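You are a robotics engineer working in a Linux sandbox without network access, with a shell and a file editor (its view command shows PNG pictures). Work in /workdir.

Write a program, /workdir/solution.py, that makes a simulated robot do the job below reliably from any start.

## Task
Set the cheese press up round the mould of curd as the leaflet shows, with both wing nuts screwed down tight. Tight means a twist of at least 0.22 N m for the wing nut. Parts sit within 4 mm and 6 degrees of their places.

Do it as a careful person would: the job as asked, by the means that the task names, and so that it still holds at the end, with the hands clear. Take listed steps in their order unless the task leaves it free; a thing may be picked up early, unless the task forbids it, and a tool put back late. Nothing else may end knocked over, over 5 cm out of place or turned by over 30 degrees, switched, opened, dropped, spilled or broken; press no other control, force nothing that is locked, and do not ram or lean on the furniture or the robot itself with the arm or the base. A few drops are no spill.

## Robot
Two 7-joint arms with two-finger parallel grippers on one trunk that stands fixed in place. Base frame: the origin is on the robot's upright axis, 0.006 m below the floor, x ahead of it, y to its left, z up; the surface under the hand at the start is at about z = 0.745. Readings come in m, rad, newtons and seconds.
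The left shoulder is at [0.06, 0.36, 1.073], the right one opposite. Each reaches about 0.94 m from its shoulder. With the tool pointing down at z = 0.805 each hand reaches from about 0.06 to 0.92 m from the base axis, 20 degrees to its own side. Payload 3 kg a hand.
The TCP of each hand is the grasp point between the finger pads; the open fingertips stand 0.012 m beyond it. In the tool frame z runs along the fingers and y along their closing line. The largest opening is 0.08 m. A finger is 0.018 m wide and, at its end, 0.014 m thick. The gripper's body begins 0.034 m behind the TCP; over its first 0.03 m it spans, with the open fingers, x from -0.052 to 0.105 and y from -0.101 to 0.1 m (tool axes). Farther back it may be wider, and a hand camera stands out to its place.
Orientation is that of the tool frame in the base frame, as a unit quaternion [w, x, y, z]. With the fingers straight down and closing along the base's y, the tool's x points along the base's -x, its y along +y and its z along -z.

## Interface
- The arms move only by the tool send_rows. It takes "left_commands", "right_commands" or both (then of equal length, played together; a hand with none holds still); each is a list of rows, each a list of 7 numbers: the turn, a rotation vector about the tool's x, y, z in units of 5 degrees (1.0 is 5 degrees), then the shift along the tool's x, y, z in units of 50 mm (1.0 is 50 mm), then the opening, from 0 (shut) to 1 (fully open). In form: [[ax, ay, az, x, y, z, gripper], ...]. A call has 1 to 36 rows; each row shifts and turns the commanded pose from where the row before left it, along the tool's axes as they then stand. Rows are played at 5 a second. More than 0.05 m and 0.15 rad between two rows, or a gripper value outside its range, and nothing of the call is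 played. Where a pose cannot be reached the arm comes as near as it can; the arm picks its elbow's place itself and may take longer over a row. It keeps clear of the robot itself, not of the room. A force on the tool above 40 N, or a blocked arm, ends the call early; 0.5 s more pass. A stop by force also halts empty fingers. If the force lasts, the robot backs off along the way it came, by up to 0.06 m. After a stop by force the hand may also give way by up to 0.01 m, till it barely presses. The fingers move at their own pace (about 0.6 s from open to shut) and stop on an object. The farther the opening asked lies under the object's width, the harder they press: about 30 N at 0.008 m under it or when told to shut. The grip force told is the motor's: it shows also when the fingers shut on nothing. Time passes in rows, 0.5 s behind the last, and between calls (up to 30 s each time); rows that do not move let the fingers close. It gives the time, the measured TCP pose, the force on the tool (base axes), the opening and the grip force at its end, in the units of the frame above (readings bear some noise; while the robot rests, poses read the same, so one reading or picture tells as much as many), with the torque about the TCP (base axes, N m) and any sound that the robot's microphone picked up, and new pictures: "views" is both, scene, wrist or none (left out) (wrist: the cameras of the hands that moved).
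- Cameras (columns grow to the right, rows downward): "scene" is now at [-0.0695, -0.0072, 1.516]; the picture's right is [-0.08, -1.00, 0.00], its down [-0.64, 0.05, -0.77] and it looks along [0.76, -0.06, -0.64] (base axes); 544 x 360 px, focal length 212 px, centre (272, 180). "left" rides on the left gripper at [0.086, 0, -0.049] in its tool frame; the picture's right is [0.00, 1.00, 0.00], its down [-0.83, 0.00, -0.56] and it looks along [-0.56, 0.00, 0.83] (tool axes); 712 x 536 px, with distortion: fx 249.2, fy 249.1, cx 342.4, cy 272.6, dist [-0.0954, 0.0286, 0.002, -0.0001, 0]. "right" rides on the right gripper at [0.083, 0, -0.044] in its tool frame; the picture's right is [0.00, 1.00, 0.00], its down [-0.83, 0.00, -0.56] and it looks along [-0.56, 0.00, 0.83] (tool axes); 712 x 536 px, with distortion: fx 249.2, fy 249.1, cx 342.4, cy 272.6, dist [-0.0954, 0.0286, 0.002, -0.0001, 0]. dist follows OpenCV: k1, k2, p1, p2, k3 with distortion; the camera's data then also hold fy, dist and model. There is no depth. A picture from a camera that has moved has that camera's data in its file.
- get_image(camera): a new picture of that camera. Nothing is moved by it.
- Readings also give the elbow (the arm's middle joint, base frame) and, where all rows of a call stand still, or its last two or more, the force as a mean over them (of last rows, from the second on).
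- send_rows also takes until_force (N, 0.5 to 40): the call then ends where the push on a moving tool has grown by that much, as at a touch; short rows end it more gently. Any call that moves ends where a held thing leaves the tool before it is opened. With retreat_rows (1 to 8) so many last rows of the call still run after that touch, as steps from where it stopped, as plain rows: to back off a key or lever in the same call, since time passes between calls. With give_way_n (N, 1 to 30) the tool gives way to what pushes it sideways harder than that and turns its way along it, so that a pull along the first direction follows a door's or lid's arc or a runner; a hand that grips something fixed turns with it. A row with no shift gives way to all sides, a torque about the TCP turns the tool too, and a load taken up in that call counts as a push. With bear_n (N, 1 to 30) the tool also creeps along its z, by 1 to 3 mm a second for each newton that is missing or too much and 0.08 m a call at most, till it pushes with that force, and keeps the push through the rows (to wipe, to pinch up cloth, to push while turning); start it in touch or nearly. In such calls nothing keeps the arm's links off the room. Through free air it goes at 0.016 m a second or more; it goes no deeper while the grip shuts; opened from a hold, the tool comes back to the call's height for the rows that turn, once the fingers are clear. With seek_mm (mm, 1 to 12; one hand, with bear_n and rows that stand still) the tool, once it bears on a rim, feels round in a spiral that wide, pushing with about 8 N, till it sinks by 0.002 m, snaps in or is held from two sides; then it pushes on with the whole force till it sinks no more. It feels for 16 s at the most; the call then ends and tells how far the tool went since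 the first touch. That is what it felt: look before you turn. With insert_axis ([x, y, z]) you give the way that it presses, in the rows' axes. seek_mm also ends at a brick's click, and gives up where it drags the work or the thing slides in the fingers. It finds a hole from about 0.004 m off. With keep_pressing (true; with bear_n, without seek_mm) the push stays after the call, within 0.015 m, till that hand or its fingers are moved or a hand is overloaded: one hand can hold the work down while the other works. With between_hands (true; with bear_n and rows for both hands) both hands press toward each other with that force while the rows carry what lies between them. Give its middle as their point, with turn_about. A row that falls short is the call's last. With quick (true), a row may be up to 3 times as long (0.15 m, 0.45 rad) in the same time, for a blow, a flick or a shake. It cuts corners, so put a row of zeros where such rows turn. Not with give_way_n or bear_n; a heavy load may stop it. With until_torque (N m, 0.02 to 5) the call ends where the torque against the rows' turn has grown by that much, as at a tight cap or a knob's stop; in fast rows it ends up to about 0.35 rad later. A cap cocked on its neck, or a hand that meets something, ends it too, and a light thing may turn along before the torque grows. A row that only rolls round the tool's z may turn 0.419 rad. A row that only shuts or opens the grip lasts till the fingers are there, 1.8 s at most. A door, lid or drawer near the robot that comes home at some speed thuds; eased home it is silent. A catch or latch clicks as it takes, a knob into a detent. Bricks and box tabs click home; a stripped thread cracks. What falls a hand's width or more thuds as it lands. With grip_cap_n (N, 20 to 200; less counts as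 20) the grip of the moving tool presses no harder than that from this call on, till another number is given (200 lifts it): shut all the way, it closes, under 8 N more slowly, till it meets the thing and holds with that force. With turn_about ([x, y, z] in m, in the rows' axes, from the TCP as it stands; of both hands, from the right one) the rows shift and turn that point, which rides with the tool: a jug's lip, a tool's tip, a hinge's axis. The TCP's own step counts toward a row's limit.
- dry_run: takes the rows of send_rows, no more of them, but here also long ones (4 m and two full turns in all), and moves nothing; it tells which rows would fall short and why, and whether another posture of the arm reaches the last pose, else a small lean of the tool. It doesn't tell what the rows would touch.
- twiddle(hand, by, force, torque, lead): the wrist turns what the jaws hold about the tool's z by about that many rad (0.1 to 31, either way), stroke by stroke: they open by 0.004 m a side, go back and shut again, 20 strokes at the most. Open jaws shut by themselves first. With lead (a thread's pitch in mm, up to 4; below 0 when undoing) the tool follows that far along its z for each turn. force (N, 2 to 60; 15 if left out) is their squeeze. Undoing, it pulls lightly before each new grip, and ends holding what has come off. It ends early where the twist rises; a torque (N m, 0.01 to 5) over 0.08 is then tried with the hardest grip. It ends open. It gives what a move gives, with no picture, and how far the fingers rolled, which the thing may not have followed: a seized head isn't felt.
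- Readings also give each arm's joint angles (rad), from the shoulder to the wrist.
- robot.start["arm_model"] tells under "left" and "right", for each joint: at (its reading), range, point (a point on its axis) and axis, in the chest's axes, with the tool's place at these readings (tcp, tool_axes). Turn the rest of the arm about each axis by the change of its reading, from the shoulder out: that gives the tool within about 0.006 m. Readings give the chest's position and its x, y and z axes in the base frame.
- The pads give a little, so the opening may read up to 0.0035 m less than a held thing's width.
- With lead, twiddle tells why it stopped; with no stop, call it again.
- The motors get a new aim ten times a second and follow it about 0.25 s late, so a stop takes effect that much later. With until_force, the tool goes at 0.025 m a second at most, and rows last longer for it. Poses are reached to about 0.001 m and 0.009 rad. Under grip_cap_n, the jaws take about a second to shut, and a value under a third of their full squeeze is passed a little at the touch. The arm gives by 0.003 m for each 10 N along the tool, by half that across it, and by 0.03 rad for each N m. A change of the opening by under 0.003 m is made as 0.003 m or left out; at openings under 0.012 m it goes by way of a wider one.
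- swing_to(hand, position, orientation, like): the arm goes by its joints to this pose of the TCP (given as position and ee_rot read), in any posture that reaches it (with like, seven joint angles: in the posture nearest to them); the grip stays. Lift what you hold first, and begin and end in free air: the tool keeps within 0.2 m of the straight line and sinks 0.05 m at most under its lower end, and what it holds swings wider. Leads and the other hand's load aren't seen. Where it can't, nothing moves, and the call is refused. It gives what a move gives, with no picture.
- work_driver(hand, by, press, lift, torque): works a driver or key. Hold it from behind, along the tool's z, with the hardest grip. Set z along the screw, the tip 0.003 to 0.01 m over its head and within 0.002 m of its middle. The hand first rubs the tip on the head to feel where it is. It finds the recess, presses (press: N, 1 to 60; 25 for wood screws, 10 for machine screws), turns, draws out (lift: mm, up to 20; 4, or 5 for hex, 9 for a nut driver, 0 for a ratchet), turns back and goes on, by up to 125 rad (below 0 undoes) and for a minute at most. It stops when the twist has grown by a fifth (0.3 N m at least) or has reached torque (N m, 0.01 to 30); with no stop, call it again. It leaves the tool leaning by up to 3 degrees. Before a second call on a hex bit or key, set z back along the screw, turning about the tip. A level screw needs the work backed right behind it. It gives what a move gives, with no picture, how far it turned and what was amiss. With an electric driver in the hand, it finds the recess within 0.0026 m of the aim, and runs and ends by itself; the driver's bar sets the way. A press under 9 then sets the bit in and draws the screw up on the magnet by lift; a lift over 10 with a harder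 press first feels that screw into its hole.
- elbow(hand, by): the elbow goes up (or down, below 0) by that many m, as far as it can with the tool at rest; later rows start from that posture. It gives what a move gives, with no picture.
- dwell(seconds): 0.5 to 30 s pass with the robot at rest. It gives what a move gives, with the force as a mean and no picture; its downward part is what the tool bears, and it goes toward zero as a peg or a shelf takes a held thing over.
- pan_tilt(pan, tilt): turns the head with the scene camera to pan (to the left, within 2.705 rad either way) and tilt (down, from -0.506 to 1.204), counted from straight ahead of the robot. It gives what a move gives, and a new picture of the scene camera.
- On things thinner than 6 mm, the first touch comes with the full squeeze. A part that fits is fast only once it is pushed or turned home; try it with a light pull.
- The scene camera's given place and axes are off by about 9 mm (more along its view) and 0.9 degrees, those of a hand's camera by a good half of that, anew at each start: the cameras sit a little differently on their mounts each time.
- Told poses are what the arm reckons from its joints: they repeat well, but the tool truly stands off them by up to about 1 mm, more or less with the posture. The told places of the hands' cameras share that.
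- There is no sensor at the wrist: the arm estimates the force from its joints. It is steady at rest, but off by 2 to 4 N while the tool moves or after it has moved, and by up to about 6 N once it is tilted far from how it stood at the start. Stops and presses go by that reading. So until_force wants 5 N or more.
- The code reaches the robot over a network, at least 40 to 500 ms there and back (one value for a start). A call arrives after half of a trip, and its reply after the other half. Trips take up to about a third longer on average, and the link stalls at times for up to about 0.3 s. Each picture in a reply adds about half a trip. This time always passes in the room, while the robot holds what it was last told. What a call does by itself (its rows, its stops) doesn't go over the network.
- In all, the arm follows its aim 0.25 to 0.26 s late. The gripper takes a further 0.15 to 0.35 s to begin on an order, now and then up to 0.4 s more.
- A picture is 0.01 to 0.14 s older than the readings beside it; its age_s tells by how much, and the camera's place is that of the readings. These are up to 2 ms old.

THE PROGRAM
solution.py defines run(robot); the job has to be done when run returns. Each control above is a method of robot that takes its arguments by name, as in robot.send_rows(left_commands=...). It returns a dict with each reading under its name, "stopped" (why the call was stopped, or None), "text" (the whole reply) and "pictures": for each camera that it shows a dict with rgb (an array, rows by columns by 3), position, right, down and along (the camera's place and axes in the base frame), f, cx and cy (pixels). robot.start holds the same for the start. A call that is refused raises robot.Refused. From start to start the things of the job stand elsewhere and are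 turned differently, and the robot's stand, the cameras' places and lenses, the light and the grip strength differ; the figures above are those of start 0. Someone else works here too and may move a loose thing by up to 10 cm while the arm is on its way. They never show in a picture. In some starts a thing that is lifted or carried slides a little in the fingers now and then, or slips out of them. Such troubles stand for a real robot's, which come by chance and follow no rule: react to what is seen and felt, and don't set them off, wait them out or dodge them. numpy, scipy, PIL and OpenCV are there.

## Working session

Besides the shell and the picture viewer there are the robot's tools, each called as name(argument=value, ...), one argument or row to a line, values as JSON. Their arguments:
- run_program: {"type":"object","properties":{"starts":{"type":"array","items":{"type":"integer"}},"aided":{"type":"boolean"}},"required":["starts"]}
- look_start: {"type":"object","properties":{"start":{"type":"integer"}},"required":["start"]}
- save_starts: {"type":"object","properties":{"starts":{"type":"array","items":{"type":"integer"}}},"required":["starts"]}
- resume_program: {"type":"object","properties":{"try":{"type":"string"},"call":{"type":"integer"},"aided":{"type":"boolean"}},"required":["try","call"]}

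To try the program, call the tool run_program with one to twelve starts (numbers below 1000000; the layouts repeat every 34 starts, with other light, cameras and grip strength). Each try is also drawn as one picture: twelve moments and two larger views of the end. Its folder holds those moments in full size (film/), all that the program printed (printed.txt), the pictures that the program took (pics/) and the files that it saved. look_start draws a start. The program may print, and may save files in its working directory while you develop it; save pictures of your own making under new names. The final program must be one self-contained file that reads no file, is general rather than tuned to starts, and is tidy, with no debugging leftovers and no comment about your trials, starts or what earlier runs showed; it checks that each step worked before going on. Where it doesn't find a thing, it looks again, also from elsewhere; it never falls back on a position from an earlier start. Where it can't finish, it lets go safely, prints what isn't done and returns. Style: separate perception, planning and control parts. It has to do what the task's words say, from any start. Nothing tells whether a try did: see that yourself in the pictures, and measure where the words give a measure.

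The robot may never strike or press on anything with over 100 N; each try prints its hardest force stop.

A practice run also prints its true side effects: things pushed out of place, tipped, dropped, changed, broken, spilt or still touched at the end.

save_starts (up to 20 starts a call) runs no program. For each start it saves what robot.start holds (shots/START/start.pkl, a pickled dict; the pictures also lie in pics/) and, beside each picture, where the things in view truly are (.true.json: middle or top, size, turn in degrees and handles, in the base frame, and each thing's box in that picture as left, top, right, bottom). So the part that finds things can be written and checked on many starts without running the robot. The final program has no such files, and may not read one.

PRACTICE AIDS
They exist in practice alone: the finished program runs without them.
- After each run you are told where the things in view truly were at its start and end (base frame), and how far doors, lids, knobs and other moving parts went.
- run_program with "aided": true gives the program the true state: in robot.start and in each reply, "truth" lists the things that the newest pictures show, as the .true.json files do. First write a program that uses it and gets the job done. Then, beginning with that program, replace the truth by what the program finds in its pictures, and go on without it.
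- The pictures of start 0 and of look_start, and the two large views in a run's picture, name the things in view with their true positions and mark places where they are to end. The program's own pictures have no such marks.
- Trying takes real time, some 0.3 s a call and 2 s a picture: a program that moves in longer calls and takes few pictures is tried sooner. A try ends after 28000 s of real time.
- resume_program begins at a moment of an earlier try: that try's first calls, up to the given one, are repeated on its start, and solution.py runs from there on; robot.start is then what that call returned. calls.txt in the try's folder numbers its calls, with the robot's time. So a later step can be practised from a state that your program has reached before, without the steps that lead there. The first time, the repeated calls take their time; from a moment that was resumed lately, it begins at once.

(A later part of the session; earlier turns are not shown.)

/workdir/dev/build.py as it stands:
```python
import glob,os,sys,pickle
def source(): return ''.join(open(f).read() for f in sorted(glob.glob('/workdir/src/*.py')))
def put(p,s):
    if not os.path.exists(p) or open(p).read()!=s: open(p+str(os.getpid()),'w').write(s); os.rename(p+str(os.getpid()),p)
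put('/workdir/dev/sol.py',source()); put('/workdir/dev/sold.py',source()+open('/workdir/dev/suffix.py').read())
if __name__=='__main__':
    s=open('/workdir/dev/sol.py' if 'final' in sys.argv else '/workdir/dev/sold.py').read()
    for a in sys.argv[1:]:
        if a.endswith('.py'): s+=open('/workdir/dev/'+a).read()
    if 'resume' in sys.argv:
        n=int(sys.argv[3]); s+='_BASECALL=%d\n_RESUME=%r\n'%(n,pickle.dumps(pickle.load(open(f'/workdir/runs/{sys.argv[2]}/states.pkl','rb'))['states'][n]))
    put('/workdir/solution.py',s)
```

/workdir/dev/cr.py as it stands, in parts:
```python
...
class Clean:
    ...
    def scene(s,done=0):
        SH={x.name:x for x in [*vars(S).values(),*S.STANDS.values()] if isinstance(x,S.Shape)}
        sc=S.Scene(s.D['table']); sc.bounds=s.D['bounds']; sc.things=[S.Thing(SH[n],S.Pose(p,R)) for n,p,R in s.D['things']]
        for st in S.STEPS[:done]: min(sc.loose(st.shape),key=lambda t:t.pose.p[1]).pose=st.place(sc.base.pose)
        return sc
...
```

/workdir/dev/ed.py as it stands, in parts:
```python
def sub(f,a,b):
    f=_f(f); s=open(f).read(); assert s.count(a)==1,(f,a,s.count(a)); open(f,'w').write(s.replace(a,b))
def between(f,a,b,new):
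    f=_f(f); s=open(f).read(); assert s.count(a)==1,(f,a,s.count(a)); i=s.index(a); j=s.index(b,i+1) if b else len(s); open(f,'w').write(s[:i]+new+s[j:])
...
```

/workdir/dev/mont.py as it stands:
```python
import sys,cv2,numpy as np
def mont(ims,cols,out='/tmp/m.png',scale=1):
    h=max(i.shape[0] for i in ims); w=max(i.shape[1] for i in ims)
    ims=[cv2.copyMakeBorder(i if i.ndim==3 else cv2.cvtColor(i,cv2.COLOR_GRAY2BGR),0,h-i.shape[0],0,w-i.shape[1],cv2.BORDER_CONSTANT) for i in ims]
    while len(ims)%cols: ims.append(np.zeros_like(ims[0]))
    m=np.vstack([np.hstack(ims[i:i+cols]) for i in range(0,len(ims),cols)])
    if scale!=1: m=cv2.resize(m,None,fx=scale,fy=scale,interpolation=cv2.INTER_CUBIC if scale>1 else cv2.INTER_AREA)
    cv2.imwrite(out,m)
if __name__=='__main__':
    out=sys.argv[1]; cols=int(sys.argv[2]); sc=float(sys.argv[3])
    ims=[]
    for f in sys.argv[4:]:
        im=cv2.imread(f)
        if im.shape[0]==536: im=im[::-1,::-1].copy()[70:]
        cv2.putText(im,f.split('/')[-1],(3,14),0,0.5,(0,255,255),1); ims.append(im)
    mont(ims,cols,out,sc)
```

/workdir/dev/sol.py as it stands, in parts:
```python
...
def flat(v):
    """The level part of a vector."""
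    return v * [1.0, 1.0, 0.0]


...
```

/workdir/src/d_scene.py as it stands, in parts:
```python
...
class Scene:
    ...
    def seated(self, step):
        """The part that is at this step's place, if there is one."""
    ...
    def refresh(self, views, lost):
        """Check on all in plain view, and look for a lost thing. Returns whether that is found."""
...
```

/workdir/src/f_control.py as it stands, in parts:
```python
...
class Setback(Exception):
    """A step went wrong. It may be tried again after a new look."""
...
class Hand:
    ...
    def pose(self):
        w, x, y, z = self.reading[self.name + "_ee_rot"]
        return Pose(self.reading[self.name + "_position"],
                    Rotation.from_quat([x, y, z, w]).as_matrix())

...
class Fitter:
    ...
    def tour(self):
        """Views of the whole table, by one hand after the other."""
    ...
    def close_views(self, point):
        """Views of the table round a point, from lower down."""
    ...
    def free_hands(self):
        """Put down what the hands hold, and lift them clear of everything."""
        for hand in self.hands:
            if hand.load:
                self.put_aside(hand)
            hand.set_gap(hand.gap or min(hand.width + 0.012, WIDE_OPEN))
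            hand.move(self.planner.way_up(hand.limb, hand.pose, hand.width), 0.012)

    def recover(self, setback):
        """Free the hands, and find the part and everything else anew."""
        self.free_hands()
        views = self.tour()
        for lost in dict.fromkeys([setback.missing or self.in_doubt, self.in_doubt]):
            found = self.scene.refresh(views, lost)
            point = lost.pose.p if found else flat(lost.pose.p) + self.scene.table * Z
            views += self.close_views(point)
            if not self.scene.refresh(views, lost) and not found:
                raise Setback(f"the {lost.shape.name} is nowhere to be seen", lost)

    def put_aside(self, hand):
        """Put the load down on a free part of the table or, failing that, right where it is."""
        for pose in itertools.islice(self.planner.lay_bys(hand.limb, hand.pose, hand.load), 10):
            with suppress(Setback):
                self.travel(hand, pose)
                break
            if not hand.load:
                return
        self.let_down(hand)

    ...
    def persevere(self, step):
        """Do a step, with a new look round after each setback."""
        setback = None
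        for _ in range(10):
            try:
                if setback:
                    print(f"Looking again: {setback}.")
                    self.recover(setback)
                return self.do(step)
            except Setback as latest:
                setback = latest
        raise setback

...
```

```bash
cd /workdir; cat src/d_scene.py
```

```text
CONVINCING = 0.55  # the evidence at which a thing counts as seen
PASSABLE = 0.45  # where it is expected


def settle(guess, views, others, slack, freedom=ON_ITS_SUPPORT, swing=0):
    """The best fit of a thing within slack of a guess, and turned by up to swing from it.

    A small thing that stands upright may always be turned any way.
    """
    shape, pivot = guess.shape, guess.core.mean(0)
    pixel = min(norm(view.eye.p - pivot) / view.focal[0] for view in views)
    step = max(0.001, min(2 * pixel, slack / 6))
    swing = swing or (700 * slack if shape.extent > 0.1 or guess.fallen else shape.period / 2)
    guesses = [guess.at(guess.pose.turned(turn(Z, by), pivot))
               for by in span(swing, np.degrees(2 * step / shape.extent))]
    rises = span(slack, 2 * step) if freedom is UPRIGHT else [0]
    shifts = lattice(span(slack, step), span(slack, step), rises)
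    return fit(search(guesses, views, shifts, others), views, freedom, others)


def best_views(thing, views, others, count=4):
    """The views that show the most of a thing from nearest."""
    def worth(view):
        return view.shows(thing.core, others).mean() / norm(view.eye.p - thing.middle)

    return sorted(views, key=worth)[-count:]


def sighting(guess, views, others, freedom):
    """The evidence for a thing near a rough guess, and that thing. One view alone isn't trusted."""
    views = best_views(guess, views, others)
    thing = settle(guess, views, others, 0.014, freedom, 180 * guess.fallen)
    if 0.3 < evidence(thing, views, others) < 0.9:
        thing = settle(thing, views, others, 0.014, freedom)
    shown = sum(view.shows(thing.core, others).mean() > 0.15 for view in views)
    return evidence(thing, views, others) * min(shown / 2, 1), thing


def right_way_round(pusher, views, others):
    """A fallen pusher's pose as it is or end for end, whichever has the seam where it shows."""
    views = best_views(pusher, views, others, 3)
    return max(pusher.pose, pusher.pose @ Pose(PUSHER.height * Z, turn(X, 180)),
               key=lambda pose: agreement(Thing(SEAM, pose), views, others))


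def apart(thing, others):
    return all(other.distance(thing.core.mean(0)) > 0.0005
               and norm(other.middle - thing.middle) > 0.012 for other in others)


class Portrait(Shape):
    """A thing's shape, with the edges that a view shows on it in place of its outline."""

    def __init__(self, thing, view):
        super().__init__(thing.shape.name, thing.shape.solids)
        points, tangents = view.edges_on(thing)
        self.edges = thing.pose.inner(points), tangents @ thing.pose.R

    def outline(self, eye, spacing):
        return self.edges


class HoldWatch:
    """Follows how a part lies between the pads, where it may slide up or down, and swivel."""

    def __init__(self, shape, hold, view):
        """The first view is taken while the part still stands, so that its height is known."""
        tool = view.hand.pose
        held = fit(Thing(shape, tool @ hold), [view], (0.001, 0, 0, 0, 0, 0), axes=tool.R)
        self.hold = tool.inverse() @ held.pose
        # What shows on a washer is only what it mirrors.
        self.portrait = WASHER_UP_CLOSE if shape is WASHER else Portrait(held, view)
        pad = lattice([0], [0], PAD_MIDDLE + span(0.007, 0.0005))
        gaps = held.distance(tool.outer(pad)).clip(0)
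        self.pinch = pad[gaps < gaps.min() + 0.001].mean(0)

    def update(self, view):
        """The hold as this view shows it; None if it is far from the last one."""
        tool, extent = view.hand.pose, self.portrait.extent
        held = Thing(self.portrait, tool @ self.hold)
        swivels = span(min(12, 1.5 / extent), min(4, 0.1 / extent))
        guesses = [held.at(tool @ self.hold.turned(turn(Y, by), self.pinch)) for by in swivels]
        options = [(agreement(held, [view]) + 0.04, held)]
        for start in (held, search(guesses, [view], span(0.014, 0.0005)[:, None] * Z)):
            moved = fit(start, [view], (0.00005, 0.0001, 0.002, 0.2, 2, 0.2),
                        axes=axes_of(tool.R[:, 1], Z), pivot=tool.outer(self.pinch),
                        reaches=(2, 1.5, 1.5))
            doubt = 0.008 * moved.pose.angle_to(held.pose)
            options.append((agreement(moved, [view]) - doubt, moved))
        sureness, held = max(options, key=first)
        if sureness < 0.3:
            return None
        self.hold = tool.inverse() @ held.pose
        return self.hold


# What there is to find, how many of it, and how far above the table it stands; large things first.
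LARGE_THINGS = [(shape, 1, 0.0) for shape in
                (BASE, LEAFLET, BOARD, TRAY, MOULD, TOP_BAR, PRESSURE_BAR, FOLLOWER, PUSHER)]
FITTINGS = [(PIN, 1, BOARD_TOP), (SPRING, 2, BOARD_TOP), (WASHER, 2, PEDESTAL_TOP),
            (NUT, 2, BOARD_TOP)]


class Scene:
    """What is known of the table and the things on it."""

    CELL = 0.004
    XS, YS = np.arange(0.44, 1.16, CELL), span(0.68, CELL)
    GRID = lattice(XS, YS, [0])

    def __init__(self, table):
        self.table, self.things = table, []
        self.bounds = np.array([(0.5, -0.44, table), (1.0, 0.44, table)])

    def all(self, shape):
        return [thing for thing in self.things if thing.shape is shape]

    @property
    def base(self):
        return self.all(BASE)[0]

    def others(self, *excepted):
        return [thing for thing in self.things if thing not in excepted]

    def on_table(self, thing):
        return (np.clip(thing.pose.p, *self.bounds) == thing.pose.p)[:2].all()

    def spots_for(self, thing):
        """Points of the table, the nearest first; for what may roll, those by the edge last."""
        spots = lattice(self.XS[::10], self.YS[::10], [self.table])
        brink = np.maximum(self.bounds[0][0] + 0.12 - spots[:, 0], 0) * (thing.shape in FALLS)
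        return spots[np.argsort(norm(spots - thing.middle) + 3 * brink)]

    def seated(self, step):
        """The part that is at this step's place, if there is one."""
        place, leeway = step.place(self.base.pose), 0.006 if step.guide is THREADS else 0.004
        for thing in self.all(step.shape):
            off = thing.pose.p - place.p
            if norm(flat(off)) < leeway and abs(off[2]) < 0.012 and thing.pose.tilt < 6:
                return thing
        return None

    def sunk(self, thing):
        """How far a part has gone down on the way to a place of its kind; 0 if it is on none."""
        return max([0] + [self.table + step.entry - thing.lowest for step in STEPS
                          if step.shape is thing.shape
                          and norm(flat(thing.pose.p - step.place(self.base.pose).p)) < 0.015])

    def loose(self, shape):
        seated = [self.seated(step) for step in STEPS]
        return [thing for thing in self.all(shape) if thing not in seated]

    def riders(self, thing):
        """What stands on the base or on the board, and goes along with it."""
        return [other for other in self.others(thing) if thing.shape in (BASE, BOARD)
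                and thing.distance(flat(other.pose.p) + (self.table + 0.004) * Z) < 0]

    def move(self, thing, pose):
        if thing.shape in (BASE, BOARD):
            pose = min(same_looks(thing.shape, pose), key=thing.pose.angle_to)
        for rider in self.riders(thing):
            rider.pose = pose @ thing.pose.inverse() @ rider.pose
        thing.pose = pose

    def heights(self, points, things):
        """The level of what lies highest over each of the points."""
        eye = (self.table + 1000) * Z
        rays = unit(flat(points) + self.table * Z - eye)
        depth = np.min([thing.depth(eye, rays, 0) for thing in things], axis=0, initial=np.inf)
        return np.maximum(eye[2] + depth * rays[:, 2], self.table)

    def resting(self, thing, others):
        """The thing, let down and tipped till it rests on what is under it."""
        for _ in range(2):
            balance = thing.pose.outer(0.9 * thing.shape.middle)
            arms = np.c_[np.ones(len(thing.skin)), (thing.skin - balance)[:, :2]]
            gaps = thing.skin[:, 2] - self.heights(thing.skin, others)
            rise, a, b = linprog([1, 0, 0], -arms, gaps, bounds=[(-2, 2), *2 * [(-0.3, 0.3)]]).x
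            thing = thing.at(thing.pose.turned(spin((b, -a, 0)), balance) + rise * Z)
        return thing.at(thing.pose @ Pose(thing.shape.skin[:, 2].min() * (not thing.fallen) * Z))

    def take_stock(self, inventory, views, holder=None, needed=CONVINCING):
        """Find what is still missing of an inventory; on the holder, if one is given.

        The base tells the table's height. Returns the names of what is not found.
        """
        for shape, count, level in inventory:
            if len(self.all(shape)) == count:
                continue
            guesses = self.spots_like(Thing(shape, Pose()), self.GRID + (self.table + level) * Z,
                                      self.region(holder), views, self.things, 14)
            freedom = UPRIGHT if shape is BASE else ON_ITS_SUPPORT
            found = [sighting(guess, views, self.things, freedom) for guess in guesses]
            for sureness, thing in sorted(found, key=first, reverse=True):
                wanted = len(self.all(shape)) < count
                if wanted and sureness > needed and apart(thing, self.things):
                    if shape is BASE:
                        thing.pose = fit(Thing(IRONWORK, thing.pose), views, UPRIGHT).pose
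                    self.add(thing)
        return [shape.name for shape, count, _ in inventory if len(self.all(shape)) < count]

    def region(self, holder):
        """The cells under the holder; without one, those round the base once that is found."""
        if holder:
            return holder.distance(self.GRID + holder.middle[2] * Z) < 0
        middle = flat(self.base.pose.p) if self.things else self.GRID.mean(0)
        return norm(self.GRID - middle) < 0.5

    def add(self, thing):
        self.things.append(thing)
        if thing.shape is BASE:
            thing.pose = standing(thing.pose.p, wrap(thing.pose.yaw + 90, 180) - 90)
            self.table = thing.pose.p[2]
        if thing.shape in STANDS:
            self.things.append(Thing(STANDS[thing.shape], thing.pose))

    def stake_out(self):
        """Trust the table, and the room over it, only a little beyond the things that it bears."""
        skin = np.vstack([thing.skin for thing in self.things])
        self.bounds = skin.min(0) + [0.05, -0.1, 0], skin.max(0)
        self.things.append(Thing(FENCE, Pose((0.8, skin[:, 1].min() - 0.24, self.table))))

    def refresh(self, views, lost):
        """Check on all in plain view, and look for a lost thing. Returns whether that is found."""
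        if lost is not self.base:
            self.relocate(self.base, views, lost)
        for thing in self.others(lost, self.base):
            others = self.others(thing, lost)
            plain = [view for view in views if view.shows_plainly(thing, others)]
            if (thing.shape.mark.colour and thing in self.loose(thing.shape) and len(plain) > 1
                    and evidence(thing, best_views(thing, plain, others), others) < CONVINCING):
                self.relocate(thing, views, lost)
        return self.relocate(lost, views, lost)

    def relocate(self, thing, views, lost):
        """Move a thing to where the views show it, if they do. Returns whether they do."""
        riders = self.riders(thing)
        others = self.others(thing, lost, *riders)
        twins = [other for other in others if other.shape is thing.shape]
        radius, needed = (1.0, CONVINCING) if thing is lost else (0.12, CONVINCING + 0.2)
        best = None
        for guess in self.whereabouts(thing, views, others, radius):
            freedom = ASKEW if guess.pose.tilt > 2 else ON_ITS_SUPPORT
            riding = [rider.at(guess.pose @ thing.pose.inverse() @ rider.pose) for rider in riders]
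            sureness, seen = sighting(guess, views, others + riding, freedom)
            sureness -= 0.3 * norm(flat(seen.middle - thing.middle)) + 0.05 * (freedom is ASKEW)
            if sureness > needed and apart(seen, twins):
                needed, best = sureness, seen
        if best:
            two_ended = best.shape is PUSHER and best.fallen
            self.move(thing, right_way_round(best, views, others) if two_ended else best.pose)
        return bool(best)

    def whereabouts(self, thing, views, others, radius):
        """Guesses at how a thing lies that may have been moved or dropped."""
        yield thing
        for step in STEPS:
            if step.shape is thing.shape and not self.seated(step):
                yield thing.at(step.place(self.base.pose))
        ground = self.GRID + self.heights(self.GRID, others)[:, None] * Z
        wanted = norm(self.GRID - flat(thing.middle)) < radius
        spots = [thing]
        for attitude in (np.eye(3), *FALLS.get(thing.shape, ())):
            spots += self.spots_like(posed(thing.shape, attitude), ground, wanted, views, others, 6)
        for spot in spots:
            ways = {}
            for shift in lattice([-0.01, 0.01, 0], [-0.01, 0.01, 0], [0]):
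                rested = self.resting(spot.at(spot.pose + shift), others)
                height = rested.middle[2] - self.table
                ways[round(height / 0.003)] = rested.at(rested.pose + -shift)
            yield from ways.values()

    def colour_map(self, shape, points, height, views, others):
        """How much the points, that high over the ground, have the colour of a shape."""
        total, seen = np.zeros(len(points)), np.zeros(len(points))
        for view in views:
            shown = view.shows(points, others)
            sight = points[shown] - view.eye.p
            behind = points[shown] - sight * height / np.minimum(sight[:, 2:], -0.01)
            like = view.likeness(points[shown], shape.mark.colour).clip(0, 0.6)
            if shape is NUT:  # brass may have much the same tint as wood
                like *= sample(view.oddness, view.project(points[shown]))
            total[shown] += like * np.where(view.shows(behind, others), 1, 0.5)
            seen[shown] += 1
        return total / (seen + 0.5)

    def spots_like(self, model, ground, wanted, views, others, count):
        """Where, on the wanted cells of the ground, colour suggests a thing like the model."""
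        mark = model.pose.outer(model.shape.mark.skin(0.01))
        height, like = mark[:, 2].mean(), np.zeros((len(self.XS), len(self.YS)), np.float32)
        like[wanted.reshape(like.shape)] = self.colour_map(
            model.shape, ground[wanted] + height * Z, height, views, others)
        half, found = int(norm(mark[:, :2]).max() / self.CELL) + 6, []
        period = 180 if model.fallen else model.shape.period or 1
        for yaw in np.arange(0, period, min(30, 180 / half)):
            corners = (mark @ turn(Z, yaw).T)[:, 1::-1] / self.CELL + half
            inside = np.zeros((2 * half + 1, 2 * half + 1), np.float32)
            cv2.fillConvexPoly(inside, cv2.convexHull(np.round(corners).astype(np.int32)), 1)
            around = cv2.dilate(inside, np.ones((7, 7))) - inside
            score = cv2.filter2D(like, -1, inside / inside.sum() - 0.7 * around / around.sum())
            peaks = np.flatnonzero((score == cv2.dilate(score, np.ones((7, 7)))) & (score > 0.015))
            found += [(score.flat[i], ground[i], yaw) for i in peaks]
        chosen = []
        for _, point, yaw in sorted(found, key=first, reverse=True):
            if len(chosen) < count and all(norm(point - pose.p) > 0.02 for pose in chosen):
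                chosen.append(standing(point, yaw))
        return [model.at(pose @ model.pose) for pose in chosen]
```

```bash
cd /workdir/dev && python - <<'E'
from ed import *
between('f', '    def recover(self, setback):', '    def put_aside(self, hand):', '''    def recover(self, setback, step):
        """Free the hands, and find the part and everything else anew."""
        self.free_hands()
        views = self.tour()
        for lost in dict.fromkeys([setback.missing or self.in_doubt, self.in_doubt]):
            if not self.seek(lost, views) and lost is self.scene.seated(step):
                raise Setback(f"the {lost.shape.name} is not to be seen at its place", lost)

    def seek(self, lost, views):
        """Look for a thing in the views, and add closer ones. Returns whether it is found."""
        found = self.scene.refresh(views, lost)
        for level in (lost.pose.p[2], self.scene.table):
            views += self.close_views(flat(lost.pose.p) + level * Z)
            if self.scene.refresh(views, lost):
                return True
        return found

''')
sub('f', 'self.recover(setback)\n', 'self.recover(setback, step)\n')
E
sed -n 500,545p ../src/f_control.py; cat suffix.py; cat ed.py; cat t7.py
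```

```text
            self.screw_down(nut, tight)
        self.tight = True

    # ---- setbacks

    def free_hands(self):
        """Put down what the hands hold, and lift them clear of everything."""
        for hand in self.hands:
            if hand.load:
                self.put_aside(hand)
            hand.set_gap(hand.gap or min(hand.width + 0.012, WIDE_OPEN))
            hand.move(self.planner.way_up(hand.limb, hand.pose, hand.width), 0.012)

    def recover(self, setback, step):
        """Free the hands, and find the part and everything else anew."""
        self.free_hands()
        views = self.tour()
        for lost in dict.fromkeys([setback.missing or self.in_doubt, self.in_doubt]):
            if not self.seek(lost, views) and lost is self.scene.seated(step):
                raise Setback(f"the {lost.shape.name} is not to be seen at its place", lost)

    def seek(self, lost, views):
        """Look for a thing in the views, and add closer ones. Returns whether it is found."""
        found = self.scene.refresh(views, lost)
        for level in (lost.pose.p[2], self.scene.table):
            views += self.close_views(flat(lost.pose.p) + level * Z)
            if self.scene.refresh(views, lost):
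                return True
        return found

    def put_aside(self, hand):
        """Put the load down on a free part of the table or, failing that, right where it is."""
        for pose in itertools.islice(self.planner.lay_bys(hand.limb, hand.pose, hand.load), 10):
            with suppress(Setback):
                self.travel(hand, pose)
                break
            if not hand.load:
                return
        self.let_down(hand)

    def do(self, step):
        if step.shape is PIN and not self.tight:
            self.tighten()
        if not self.scene.seated(step):
            self.install(step)



# ---------------- development logging ----------------
import pickle, time, traceback, functools, sys
_LOG=[];_TRUTH={};_OUT=[];_t=[0]
_print=print
def print(*a): _OUT.append('%5.0f '%_t[0]+' '.join(map(str,a))); _VERB and _print(_OUT[-1])
_VERB=False
def _mm(v): return '('+' '.join('%.1f'%(1000*x) for x in v)+')'
def _tr(shape,p):
    n='cheese press base' if shape in (BASE,THREADS) else shape.name
    c=[t for t in _TRUTH.get('now',[]) if t['name']==n]
    if not c: return ''
    t=min(c,key=lambda t:norm(np.array(t['centre'])-p.p-shape.middle))
    if t['tilt']>3 or p.tilt>3: k=Thing(shape,p).skin; return ' TRUEERR~ %s yaw %s tilt %.0f/%s'%(_mm((k.min(0)+k.max(0))/2-t['centre']),t['yaw'],p.tilt,t['tilt'])
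    return ' TRUEERR %s yaw %.1f tilt %s'%(_mm(p.p-[*t['centre'][:2],t['foot_top_z'][0]]),wrap(p.yaw-t['yaw'],shape.period) if shape.period else 0,t['tilt'])
class _Rec:
    def __init__(s,r): s.r=r; s.start=r.start; s.Refused=r.Refused; s.keep('start',{},r.start)
    def keep(s,n,k,r):
        r=dict(r); r['pictures']={c:{**{a:b for a,b in p.items() if a!='rgb'},'png':cv2.imencode('.png',p['rgb'])[1]} for c,p in r.get('pictures',{}).items()}; _LOG.append((n,k,r))
    def __getattr__(s,n):
        def f(**k):
            r=getattr(s.r,n)(**k); _TRUTH['calls']=_TRUTH.get('calls',0)+1; _VERB or s.keep(n,k,r); _t[0]=r.get('time_s',_t[0])
            if n=='get_image': _TRUTH['now']=r.get('truth',[]); _TRUTH['n']=_TRUTH.get('n',-1)+1; r['pictures'][k['camera']]['n']=_TRUTH['n']
            else:
                t=[l for l in r['text'].split('\n') if l and not l.startswith(('left_','right_','chest','head','time_s','truth')) and 'joints allow' not in l and (n=='twiddle' or 'as much as was asked' not in l)]
                if t: print('   #',n,t)
            return r
        return f
def _wrap(cls,name,before=None,after=None):
    o=cls[name] if isinstance(cls,dict) else getattr(cls,name)
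    def f(*a,**k):
        if before: before(*a,**k)
        r=o(*a,**k)
        if after: after(r,*a,**k)
        return r
    cls.__setitem__(name,f) if isinstance(cls,dict) else setattr(cls,name,f)
_STATES={};_RESUME=None;_BASECALL=0
_SH={s.name:s for s in [*globals().values(),*STANDS.values()] if isinstance(s,Shape)}
def _state(s): return dict(table=s.scene.table,bounds=s.scene.bounds,things=[(t.shape.name,t.pose.p,t.pose.R) for t in s.scene.things],hands=[(h.mount.error.p,h.mount.error.R,h.gap,h.mount.grey) for h in s.hands],places=[(h.mount.place.p,h.mount.place.R) for h in s.hands],tight=s.tight,readings=[{k:v for k,v in h.reading.items() if k.startswith(h.name)} for h in s.hands],start={k:s.robot.start[k] for k in ('chest position','chest axes','arm_model')})
def _restore(s,d):
    s.scene.table,s.scene.bounds=d['table'],d['bounds']; s.scene.things=[Thing(_SH[n],Pose(p,R)) for n,p,R in d['things']]; s.tight=d['tight']
    for h,q in zip(s.hands,d.get('places',())): h.mount.place=Pose(*q)
    for h,(p,R,g,y),r in zip(s.hands,d['hands'],d['readings']): h.mount.grey=y; h.mount.error=Pose(p,R); h.gap=g; h.reading=r
def _mark(what):
    def f(s,st=STEPS[-2]):
        n=_TRUTH.get('calls',0)+_BASECALL; _STATES[n]=_state(s); print('==',what,st.shape.name,st.x,'call',n)
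    return f
_wrap(Fitter,'install',_mark('install'))
_wrap(Fitter,'tighten',_mark('tighten'))
_wrap(Fitter,'take',lambda s,t,p:print(' take','RL'[p.limb.side>0],p.grasp.spot,p.grasp.rules.level,p.grasp.rules.roll,'tilt %.0f>%.0f'%(t.pose.tilt,p.seat.pose.tilt),'lean',p.grasp.lean,'cost %.1f'%p.cost,'twist %.0f'%twist_of(p.grasp.on(t))))
_wrap(Fitter,'slide',lambda s,d:print(' slide',d.bar.shape.name,'RL'[d.limb.side>0],'at %.0f'%(1000*d.press.p[0]),_mm(d.track[-1].p-d.track[0].p),'turn %.0f'%wrap(d.track[-1].yaw-d.track[0].yaw),'cost %.1f'%d.cost,'lean %.0f'%(180-d.press.tilt)))
_wrap(Scene,'relocate',lambda s,t,*a:setattr(t,'_p',t.pose),lambda r,s,t,*a:(t is a[-1] or norm(t._p.p-t.pose.p)>.001) and print('  relocate',t.shape.name,[v.picture['n'] for v in a[0][::len(a[0])-1 or 1]],r,_mm(t.pose.p-t._p.p),'%.0f° tilt %.0f'%(wrap(t.pose.yaw-t._p.yaw,t.shape.period or 360),t.pose.tilt),_tr(t.shape,t.pose)))
_wrap(Fitter,'measure',None,lambda r,s,t,v,*a,**k:print('  measure',t.shape.name,[x.picture['n'] for x in v],_mm(r.p-t.pose.p),'%.1f°'%wrap(r.yaw-t.pose.yaw),'ev %.2f'%evidence(t.at(r),v,s.scene.others(t,*(h.load for h in s.hands))),_tr(t.shape,r)))
def _mh(w,h,v):
    T=v.hand.pose; r=w.hold; sh=WASHER if w.portrait is WASHER_UP_CLOSE else _SH[w.portrait.name]; print('  hold',[v.picture['n']],_mm(r.outer(sh.middle)-h.outer(sh.middle)),'%.1f°'%np.degrees(rotvec(r.R@h.R.T))[1],'ag %.2f>%.2f'%(agreement(Thing(w.portrait,T@h),[v]),agreement(Thing(w.portrait,T@r),[v])),_tr(sh,T@r))
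_wrap(HoldWatch,'__init__',None,lambda r,w,sh,h,v:_mh(w,h,v))
_wrap(HoldWatch,'update',lambda w,v:setattr(w,'_h',w.hold),lambda r,w,v:_mh(w,w._h,v))
_VIEWS=[];_F=[]
_wrap(Fitter,'__init__',None,lambda r,s,*a:_F.append(s))
_wrap(Hand,'look',None,lambda v,h:_VIEWS.append(dict(hand=h.name,tool=(h.pose.p,h.pose.R),gap=h.width,load=h.load and (h.load.shape.name,h.hold.p,h.hold.R),things=[(t.shape.name,t.pose.p,t.pose.R) for t in _F[-1].scene.things])))
_wrap(Hand,'feel',None,lambda r,h,g,*a,**k:r and print('  touch',_mm(h.pose.p-g.p),h.reading[h.name+'_wrist_force']))
_wrap(Hand,'set_gap',None,lambda r,h,g,**k:g==0 and print('  shut',h.width,h.reading[h.name+'_gripper_force']))
_wrap(Hand,'home_in',None,lambda r,h,g,*a:print('  homed',_mm(h.pose.p-g.p),np.degrees(rotvec(h.pose.R@g.R.T)).round(2)))
_wrap(Fitter,'enter',None,lambda r,s,h,seat,o:print('  entered',r,_mm(h.load.pose.p-seat.pose.p-seat.entry*Z),'lean %.1f'%h.load.pose.tilt))
_wrap(Fitter,'lower',None,lambda r,s,h,seat:print('  lowered',r,_mm(h.load.pose.p-seat.pose.p)))
_wrap(Hand,'squeeze',None,lambda r,h,f:print('  squeeze %.2f'%r))
_wrap(Fitter,'screw_down',lambda s,n,t:print(' screw_down',_mm(n.pose.p),t))
def _nuts(): T=_F[-1].scene.table; return [(t['name'][:3],round(1000*(t['foot_top_z'][0]-T),1),t['yaw'],t['tilt']) for t in _TRUTH.get('now',[]) if t['name'] in ('wing nut','top bar')]
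_wrap(Hand,'screw',lambda h,t:print('  screw %.1f'%(1000*t),h.name,'at %.1f'%(1000*((h.pose@h.hold).p[2]-_F[-1].scene.table)),_nuts()))
_run=run
def _resuming(d):
    def survey(s): _restore(s,d)
    Fitter.survey=survey
def run(robot):
    rec=_Rec(robot); t0=time.time()
    if _RESUME: d=pickle.loads(_RESUME); _resuming(d); rec.start={**rec.start,**d['start']}
    try: _run(rec)
    except Exception: print(traceback.format_exc()[-900:])
    print('real %.0f s, cpu %.0f s'%(time.time()-t0,time.process_time()))
    if not _VERB:
        pickle.dump(_LOG,open('log.pkl','wb')); open('log.txt','w').write('\n'.join(_OUT)+'\n')
        pickle.dump(dict(states=_STATES,views=_VIEWS,resume=_RESUME,greys={h.name:h.mount.grey for h in _F[-1].hands},mounts={h.name:(h.mount.error.p,h.mount.error.R) for h in _F[-1].hands}),open('states.pkl','wb'))
def sub(f,a,b):
    f=_f(f); s=open(f).read(); assert s.count(a)==1,(f,a,s.count(a)); open(f,'w').write(s.replace(a,b))
def between(f,a,b,new):
    f=_f(f); s=open(f).read(); assert s.count(a)==1,(f,a,s.count(a)); i=s.index(a); j=s.index(b,i+1) if b else len(s); open(f,'w').write(s[:i]+new+s[j:])
import glob
def _f(f): return f if '/' in f else glob.glob('/workdir/src/'+f+'_*')[0]
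"whole survey on the views of real runs"
from rv import *
o0=S.sighting
def sg(g,*a): f=o0(g,*a); log.append(f); return f
S.sighting=sg
for r in sys.argv[1:]:
    R=Run(r); V=[R.view(i) for i in range(10)]; T=[t for v in V for t in v.truth] or R.view(14).things; sc=S.Scene(.74); log=[]; t0=time.time()
    k=next(i for i in range(10,40) if S.norm(R.view(i).hand.pose.p[2]-.74)<.3) if 0 else next(i for i in range(10,40) if R.D['views'][i]['tool'][0][2]<1.05)
    miss=sc.take_stock(S.LARGE_THINGS,V); miss+=sc.take_stock(S.FITTINGS,[R.view(i) for i in range(k,k+3)],sc.all(S.BOARD)[0]); o=f'{r[4:]} {time.time()-t0:.0f}s {miss}'
    for sh,_,_ in S.LARGE_THINGS+S.FITTINGS:
        e=lambda t:min(S.norm((t.pose.p-x.pose.p)[:2]) for x in of(T,sh) or [t])*(sh is not S.LEAFLET)
        L=[f for f in log if f[1].shape is sh]; o+=' %s'%sh.name.split()[-1][:3]+''.join(' %d'%(100*q)+('@%d'%i)*(i>1)+'!'*int(e(t)>.004) for i,(q,t) in enumerate(L) if t in sc.things)+'(%d)'%(100*max([0]+[q for q,t in L if e(t)>.012]))
    print(o,flush=True)
```

```bash
cd /workdir/dev && nproc; cat rv.py | head -30; python lint.py long; python build.py; ls /workdir/runs 2>/dev/null | tail -40; ls /workdir
```

```text
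2
"R=Run('013_start2'); v=R.view(i) (v.things, v.held, v.truth); offline access to a try's pictures"
import build, sol as S, numpy as np, pickle, glob, cv2, sys, time
from mont import mont
from pv import draw
np.set_printoptions(precision=2,suppress=True,linewidth=200)
SH={s.name:s for s in [*vars(S).values(),*S.STANDS.values()] if isinstance(s,S.Shape)}; SH['cheese press base']=S.BASE
class Run:
    def __init__(s,r):
        s.dir=sorted(glob.glob(f'/workdir/runs/*{r}'))[-1]; s.L=pickle.load(open(s.dir+'/log.pkl','rb')); s.D=pickle.load(open(s.dir+'/states.pkl','rb'))
        s.imgs=[r for n,k,r in s.L if n=='get_image']; s.M={h:S.Mount(S.Pose(*m)) for h,m in s.D['mounts'].items()}; s.n=len(s.D['views'])
        st=[*s.D['states'].values(),{}][0]
        for i,(h,m) in enumerate(s.M.items()):
            if 'places' in st: m.place=S.Pose(*st['places'][i]); continue
            P=[v.hand.pose.inverse()@v.told for v in map(s.view,range(10)) if v.h==h]; m.place=S.Pose(np.mean([q.p for q in P],0),S.Rotation.from_matrix([q.R for q in P]).mean().as_matrix())
        for h,m in s.M.items(): m.grey=s.D['greys'][h] if 'greys' in s.D else S.commonest_tint([v for v in map(s.view,range(10)) if v.h==h])
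    def view(s,i):
        d=s.D['views'][i]; p=dict(s.imgs[i]['pictures'][d['hand']]); p['rgb']=cv2.imdecode(p.pop('png'),1); p['n']=i
        v=S.View(p,s.M[d['hand']],S.Pose(*d['tool']),d['gap']); v.h=d['hand']
        v.things=[S.Thing(SH[n],S.Pose(p,R)) for n,p,R in d['things']]
        v.held=d['load'] and min((t for t in v.things if t.shape.name==d['load'][0]),key=lambda t:S.norm(t.pose.p-v.hand.pose.p))
        if v.held: v.things.remove(v.held)
        v.truth=[S.Thing(SH[t['name']],S.standing([*t['centre'][:2],t['foot_top_z'][0]],t['yaw'])) for t in s.imgs[i].get('truth',[]) if t['name'] in SH]
        return v
    def scene(s,i):
        sc=S.Scene(.74); sc.things=s.view(i).things; sc.table=sc.base.pose.p[2]; st=list(s.D['states'].values()); sc.bounds=st[0]['bounds'] if st else None; return sc
def of(T,sh): return [t for t in T if t.shape is sh]
025_start29
025_start30
025_start31
026_start0
026_start1
026_start12
026_start2
026_start21
026_start23
026_start32
026_start33
026_start6
026_start7
026_start8
026_start9
027_start343
027_start344
027_start345
027_start350
027_start351
027_start353
027_start354
027_start355
027_start356
027_start357
027_start358
027_start359
028_start343
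029_start377
029_start378
029_start379
029_start384
029_start385
029_start387
029_start388
029_start389
029_start390
029_start391
029_start392
029_start393
data
dev
pics
runs
shots
solution.py
src
start0
```

```bash
cd /workdir/dev && (python t7.py 026_start0 026_start1 026_start12 026_start2 026_start21 026_start23 > /tmp/a.txt 2>&1 & sleep 5; python t7.py 026_start32 026_start33 026_start6 026_start7 026_start8 026_start9 > /tmp/b.txt 2>&1; wait); cat /tmp/a.txt /tmp/b.txt; grep -h "measure washer" ../runs/02[3-6]_*/log.txt | awk '{for(i=1;i<=NF;i++) if($i=="ev") print $(i+1)}' | sort -n | head -20 | tr '\n' ' '
```

```text
start0 57s [] bas 108(25) lea 106(0) boa 112(61) tra 112(3) mou 104(14) bar 96(54) bar 109(34) dis 100(31) blo 108(23) pin 106(12) spr 109 112@2(0) was 113 118(14) nut 121 103(27)
start1 50s [] bas 94(21) lea 96(0) boa 98(50) tra 114(3) mou 99(12) bar 108(70) bar 107(32) dis 94(17) blo 95(28) pin 112(8) spr 113 110(0) was 113 114(14) nut 105 103(22)
start12 50s [] bas 99(25) lea 100(0) boa 109(82) tra 116(2) mou 104(9) bar 105(40) bar 108(30) dis 102(28) blo 102(40) pin 114(11) spr 110 108(0) was 115 112(15) nut 114 114(27)
start2 46s [] bas 98(25) lea 108(0) boa 105(44) tra 115(1) mou 101(10) bar 107@2(53) bar 108(58) dis 100(24) blo 102(19) pin 109(7) spr 109 113(0) was 115 117(15) nut 108 95(27)
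start21 46s [] bas 98(17) lea 108(0) boa 106(39) tra 109(2) mou 102(11) bar 107(71) bar 106(31) dis 101(19) blo 99(15) pin 118(6) spr 114 111(0) was 114 120(14) nut 112 112(27)
start23 45s [] bas 98(16) lea 108(0) boa 98(50) tra 108(2) mou 103(20) bar 109@4(28) bar 104(28) dis 103(19) blo 103(25) pin 127(12) spr 113 116(0) was 117 115(12) nut 103 108(16)
start32 56s [] bas 99(20) lea 103(0) boa 101(44) tra 112(1) mou 107(10) bar 107@3(52) bar 108(35) dis 97(24) blo 93(23) pin 93(13) spr 107 111(0) was 114 113(18) nut 128 103(14)
start33 52s [] bas 95(20) lea 107@2(0) boa 108(56) tra 114(0) mou 99(15) bar 102(60) bar 103(37) dis 91(28) blo 95(20) pin 106(5) spr 109 107(0) was 112 111(23) nut 105 94(27)
start6 49s [] bas 94(19) lea 108(0) boa 107(64) tra 114(0) mou 104(10) bar 107@2(58) bar 105(69) dis 103(29) blo 97(27) pin 96(6) spr 100 95(0) was 112 110(16) nut 88 108@3(60)
start7 44s [] bas 93(22) lea 96(0) boa 101(39) tra 114(0) mou 105(10) bar 109(70) bar 107@13(34) dis 101(28) blo 99(20) pin 113(5) spr 109 116(0) was 113 117(23) nut 112 123(24)
start8 46s [] bas 97(26) lea 113(0) boa 110(60) tra 115(0) mou 91(12) bar 107(29) bar 106@6(65) dis 101(30) blo 96(29) pin 113(3) spr 116 115(0) was 116 118(17) nut 111 101@2(29)
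start9 48s [] bas 97(25) lea 104(0) boa 110(70) tra 109(0) mou 110(18) bar 110@2(57) bar 104(74) dis 91(39) blo 92(33) pin 101(7) spr 117 116(0) was 118 118(9) nut 120 108@2(26)
```

```bash
cd /workdir/dev; grep -h "measure.*washer" ../runs/026_start0/log.txt | head; grep -h -A1 "lowered True" ../runs/02[0-6]_*/log.txt | grep "measure.*washer" | awk '{for(i=1;i<=NF;i++) if($i=="ev") print $(i+1)}' | sort -n | tr '\n' ' '
```

```text
  600   measure steel washer [82] (0.2 0.1 0.0) 0.0° ev 1.10  TRUEERR (-0.0 -0.2 0.6) yaw 0.0 tilt 0
  602   measure steel washer [83] (0.1 0.2 0.0) 0.0° ev 1.10  TRUEERR (0.1 0.0 0.6) yaw 0.0 tilt 0
  633   measure steel washer [88] (0.5 2.5 0.0) -0.0° ev 0.99  TRUEERR (-0.3 -0.5 0.6) yaw 0.0 tilt 0
  642   measure steel washer [89] (0.5 0.2 0.0) 0.0° ev 1.14  TRUEERR (-0.4 -0.5 0.6) yaw 0.0 tilt 0
  643   measure steel washer [90] (-0.5 0.1 0.0) -0.0° ev 1.12  TRUEERR (-0.8 -0.4 0.6) yaw 0.0 tilt 0
  673   measure steel washer [95] (-0.4 -0.9 0.0) 0.0° ev 1.00  TRUEERR (-0.4 -0.4 0.6) yaw 0.0 tilt 0
0.97 0.97 0.98 0.98 0.98 0.98 0.99 0.99 0.99 0.99 1.00 1.00 1.00 1.00 1.00 1.00 1.00 1.00 1.01 1.01 1.01 1.01 1.01 1.01 1.01 1.01 1.01 1.02 1.02 1.02 1.02 1.02 1.02 1.02 1.03 1.03 1.03 1.03 1.04 1.04 1.04 1.04 1.04 1.04 1.05 1.05 1.05 1.05 1.05 1.05 1.05 1.05 1.06 1.06 1.06 1.06 1.07 1.07 1.07 1.07 1.07 1.07 1.08 1.08 1.08 1.09 1.09 1.10 1.11 1.12 
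```

```bash
cd /workdir/dev; cat cr.py; cat ../runs/029_start391/printed.txt | head -20
```

```text
"C=Clean('029_start391'); C.view(n,gap); offline access to the pictures of a clean run (needs save_starts)"
import build, sol as S, numpy as np, pickle, glob, cv2, json, os
from mont import mont
from pv import draw
np.set_printoptions(precision=4,suppress=True,linewidth=200)
class Clean:
    def __init__(s,r):
        s.dir=f'/workdir/runs/{r}'; s.start=pickle.load(open(f'/workdir/shots/{r.split("start")[1]}/start.pkl','rb'))
        s.F={int(os.path.basename(f).split('_')[0]):f for f in glob.glob(s.dir+'/pics/*.png')}; s.F.pop(0)
        s.M={}; s.place={}
        for h in ('left','right'):
            w,x,y,z=s.start[h+'_ee_rot']; tool=S.Pose(s.start[h+'_position'],S.Rotation.from_quat([x,y,z,w]).as_matrix())
            s.M[h]=S.Mount(S.Pose()); v=S.View(s.start['pictures'][h],s.M[h],tool,.08); s.M[h].place=tool.inverse()@v.told
        c=s.dir+'/cal.pkl'; N=sorted(s.F)
        if os.path.exists(c): D=pickle.load(open(c,'rb'))
        else:
            V=[s.view(n) for n in N[:13]]
            for h in s.M: print(S.calibrate([v for v in V[:10] if v.h==h]))
            sc=S.Scene(.74); print(sc.take_stock(S.LARGE_THINGS,V[:10],None,.75),sc.take_stock(S.FITTINGS,V[10:],sc.all(S.BOARD)[0],.75)); sc.stake_out()
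            D=dict(M={h:(m.error.p,m.error.R,m.grey) for h,m in s.M.items()},table=sc.table,bounds=sc.bounds,things=[(t.shape.name,t.pose.p,t.pose.R) for t in sc.things]); pickle.dump(D,open(c,'wb'))
        for h,(p,R,g) in D['M'].items(): s.M[h].error=S.Pose(p,R); s.M[h].grey=g
        s.D=D
        chest=S.Pose(s.start["chest position"],np.array(s.start["chest axes"]).T)
        s.limbs=[S.Limb(sd,chest.outer(s.start["arm_model"][h]["point"][0])) for h,sd in (('left',1),('right',-1))]
    def scene(s,done=0):
        SH={x.name:x for x in [*vars(S).values(),*S.STANDS.values()] if isinstance(x,S.Shape)}
        sc=S.Scene(s.D['table']); sc.bounds=s.D['bounds']; sc.things=[S.Thing(SH[n],S.Pose(p,R)) for n,p,R in s.D['things']]
        for st in S.STEPS[:done]: min(sc.loose(st.shape),key=lambda t:t.pose.p[1]).pose=st.place(sc.base.pose)
        return sc
    def view(s,n,gap=.08):
        f=s.F[n]; p=json.load(open(f[:-4]+'.json')); p['rgb']=cv2.imread(f)[:,:,::-1].copy(); h=f.split('_')[-1][:-4]; p['n']=n
        v=S.View(p,s.M[h],None,gap); v.h=h; v.n=n; return v
Looking again: the cheese mould is not where it was expected.
Looking again: the cheese mould is not where it was expected.
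Looking again: the cheese mould is not where it was expected.
Looking again: the pusher block has left the fingers.
Looking again: the pusher block has left the fingers.
Looking again: the gauge pin has left the fingers.
Looking again: the gauge pin is not where it was expected.
Looking again: the right arm finds no free way.
Looking again: the gauge pin has left the fingers.
Looking again: the gauge pin is out of reach.
Looking again: the gauge pin is out of reach.
Looking again: the gauge pin is out of reach.
Looking again: the right arm was stopped in row 8 (right hand): the force on the tool passed its limit at 63 N (the readings are from after the stop); the commanded pose is now the measured one.
Looking again: the gauge pin is out of reach.
Giving up: the gauge pin is out of reach.
Not fitted: gauge pin.
```

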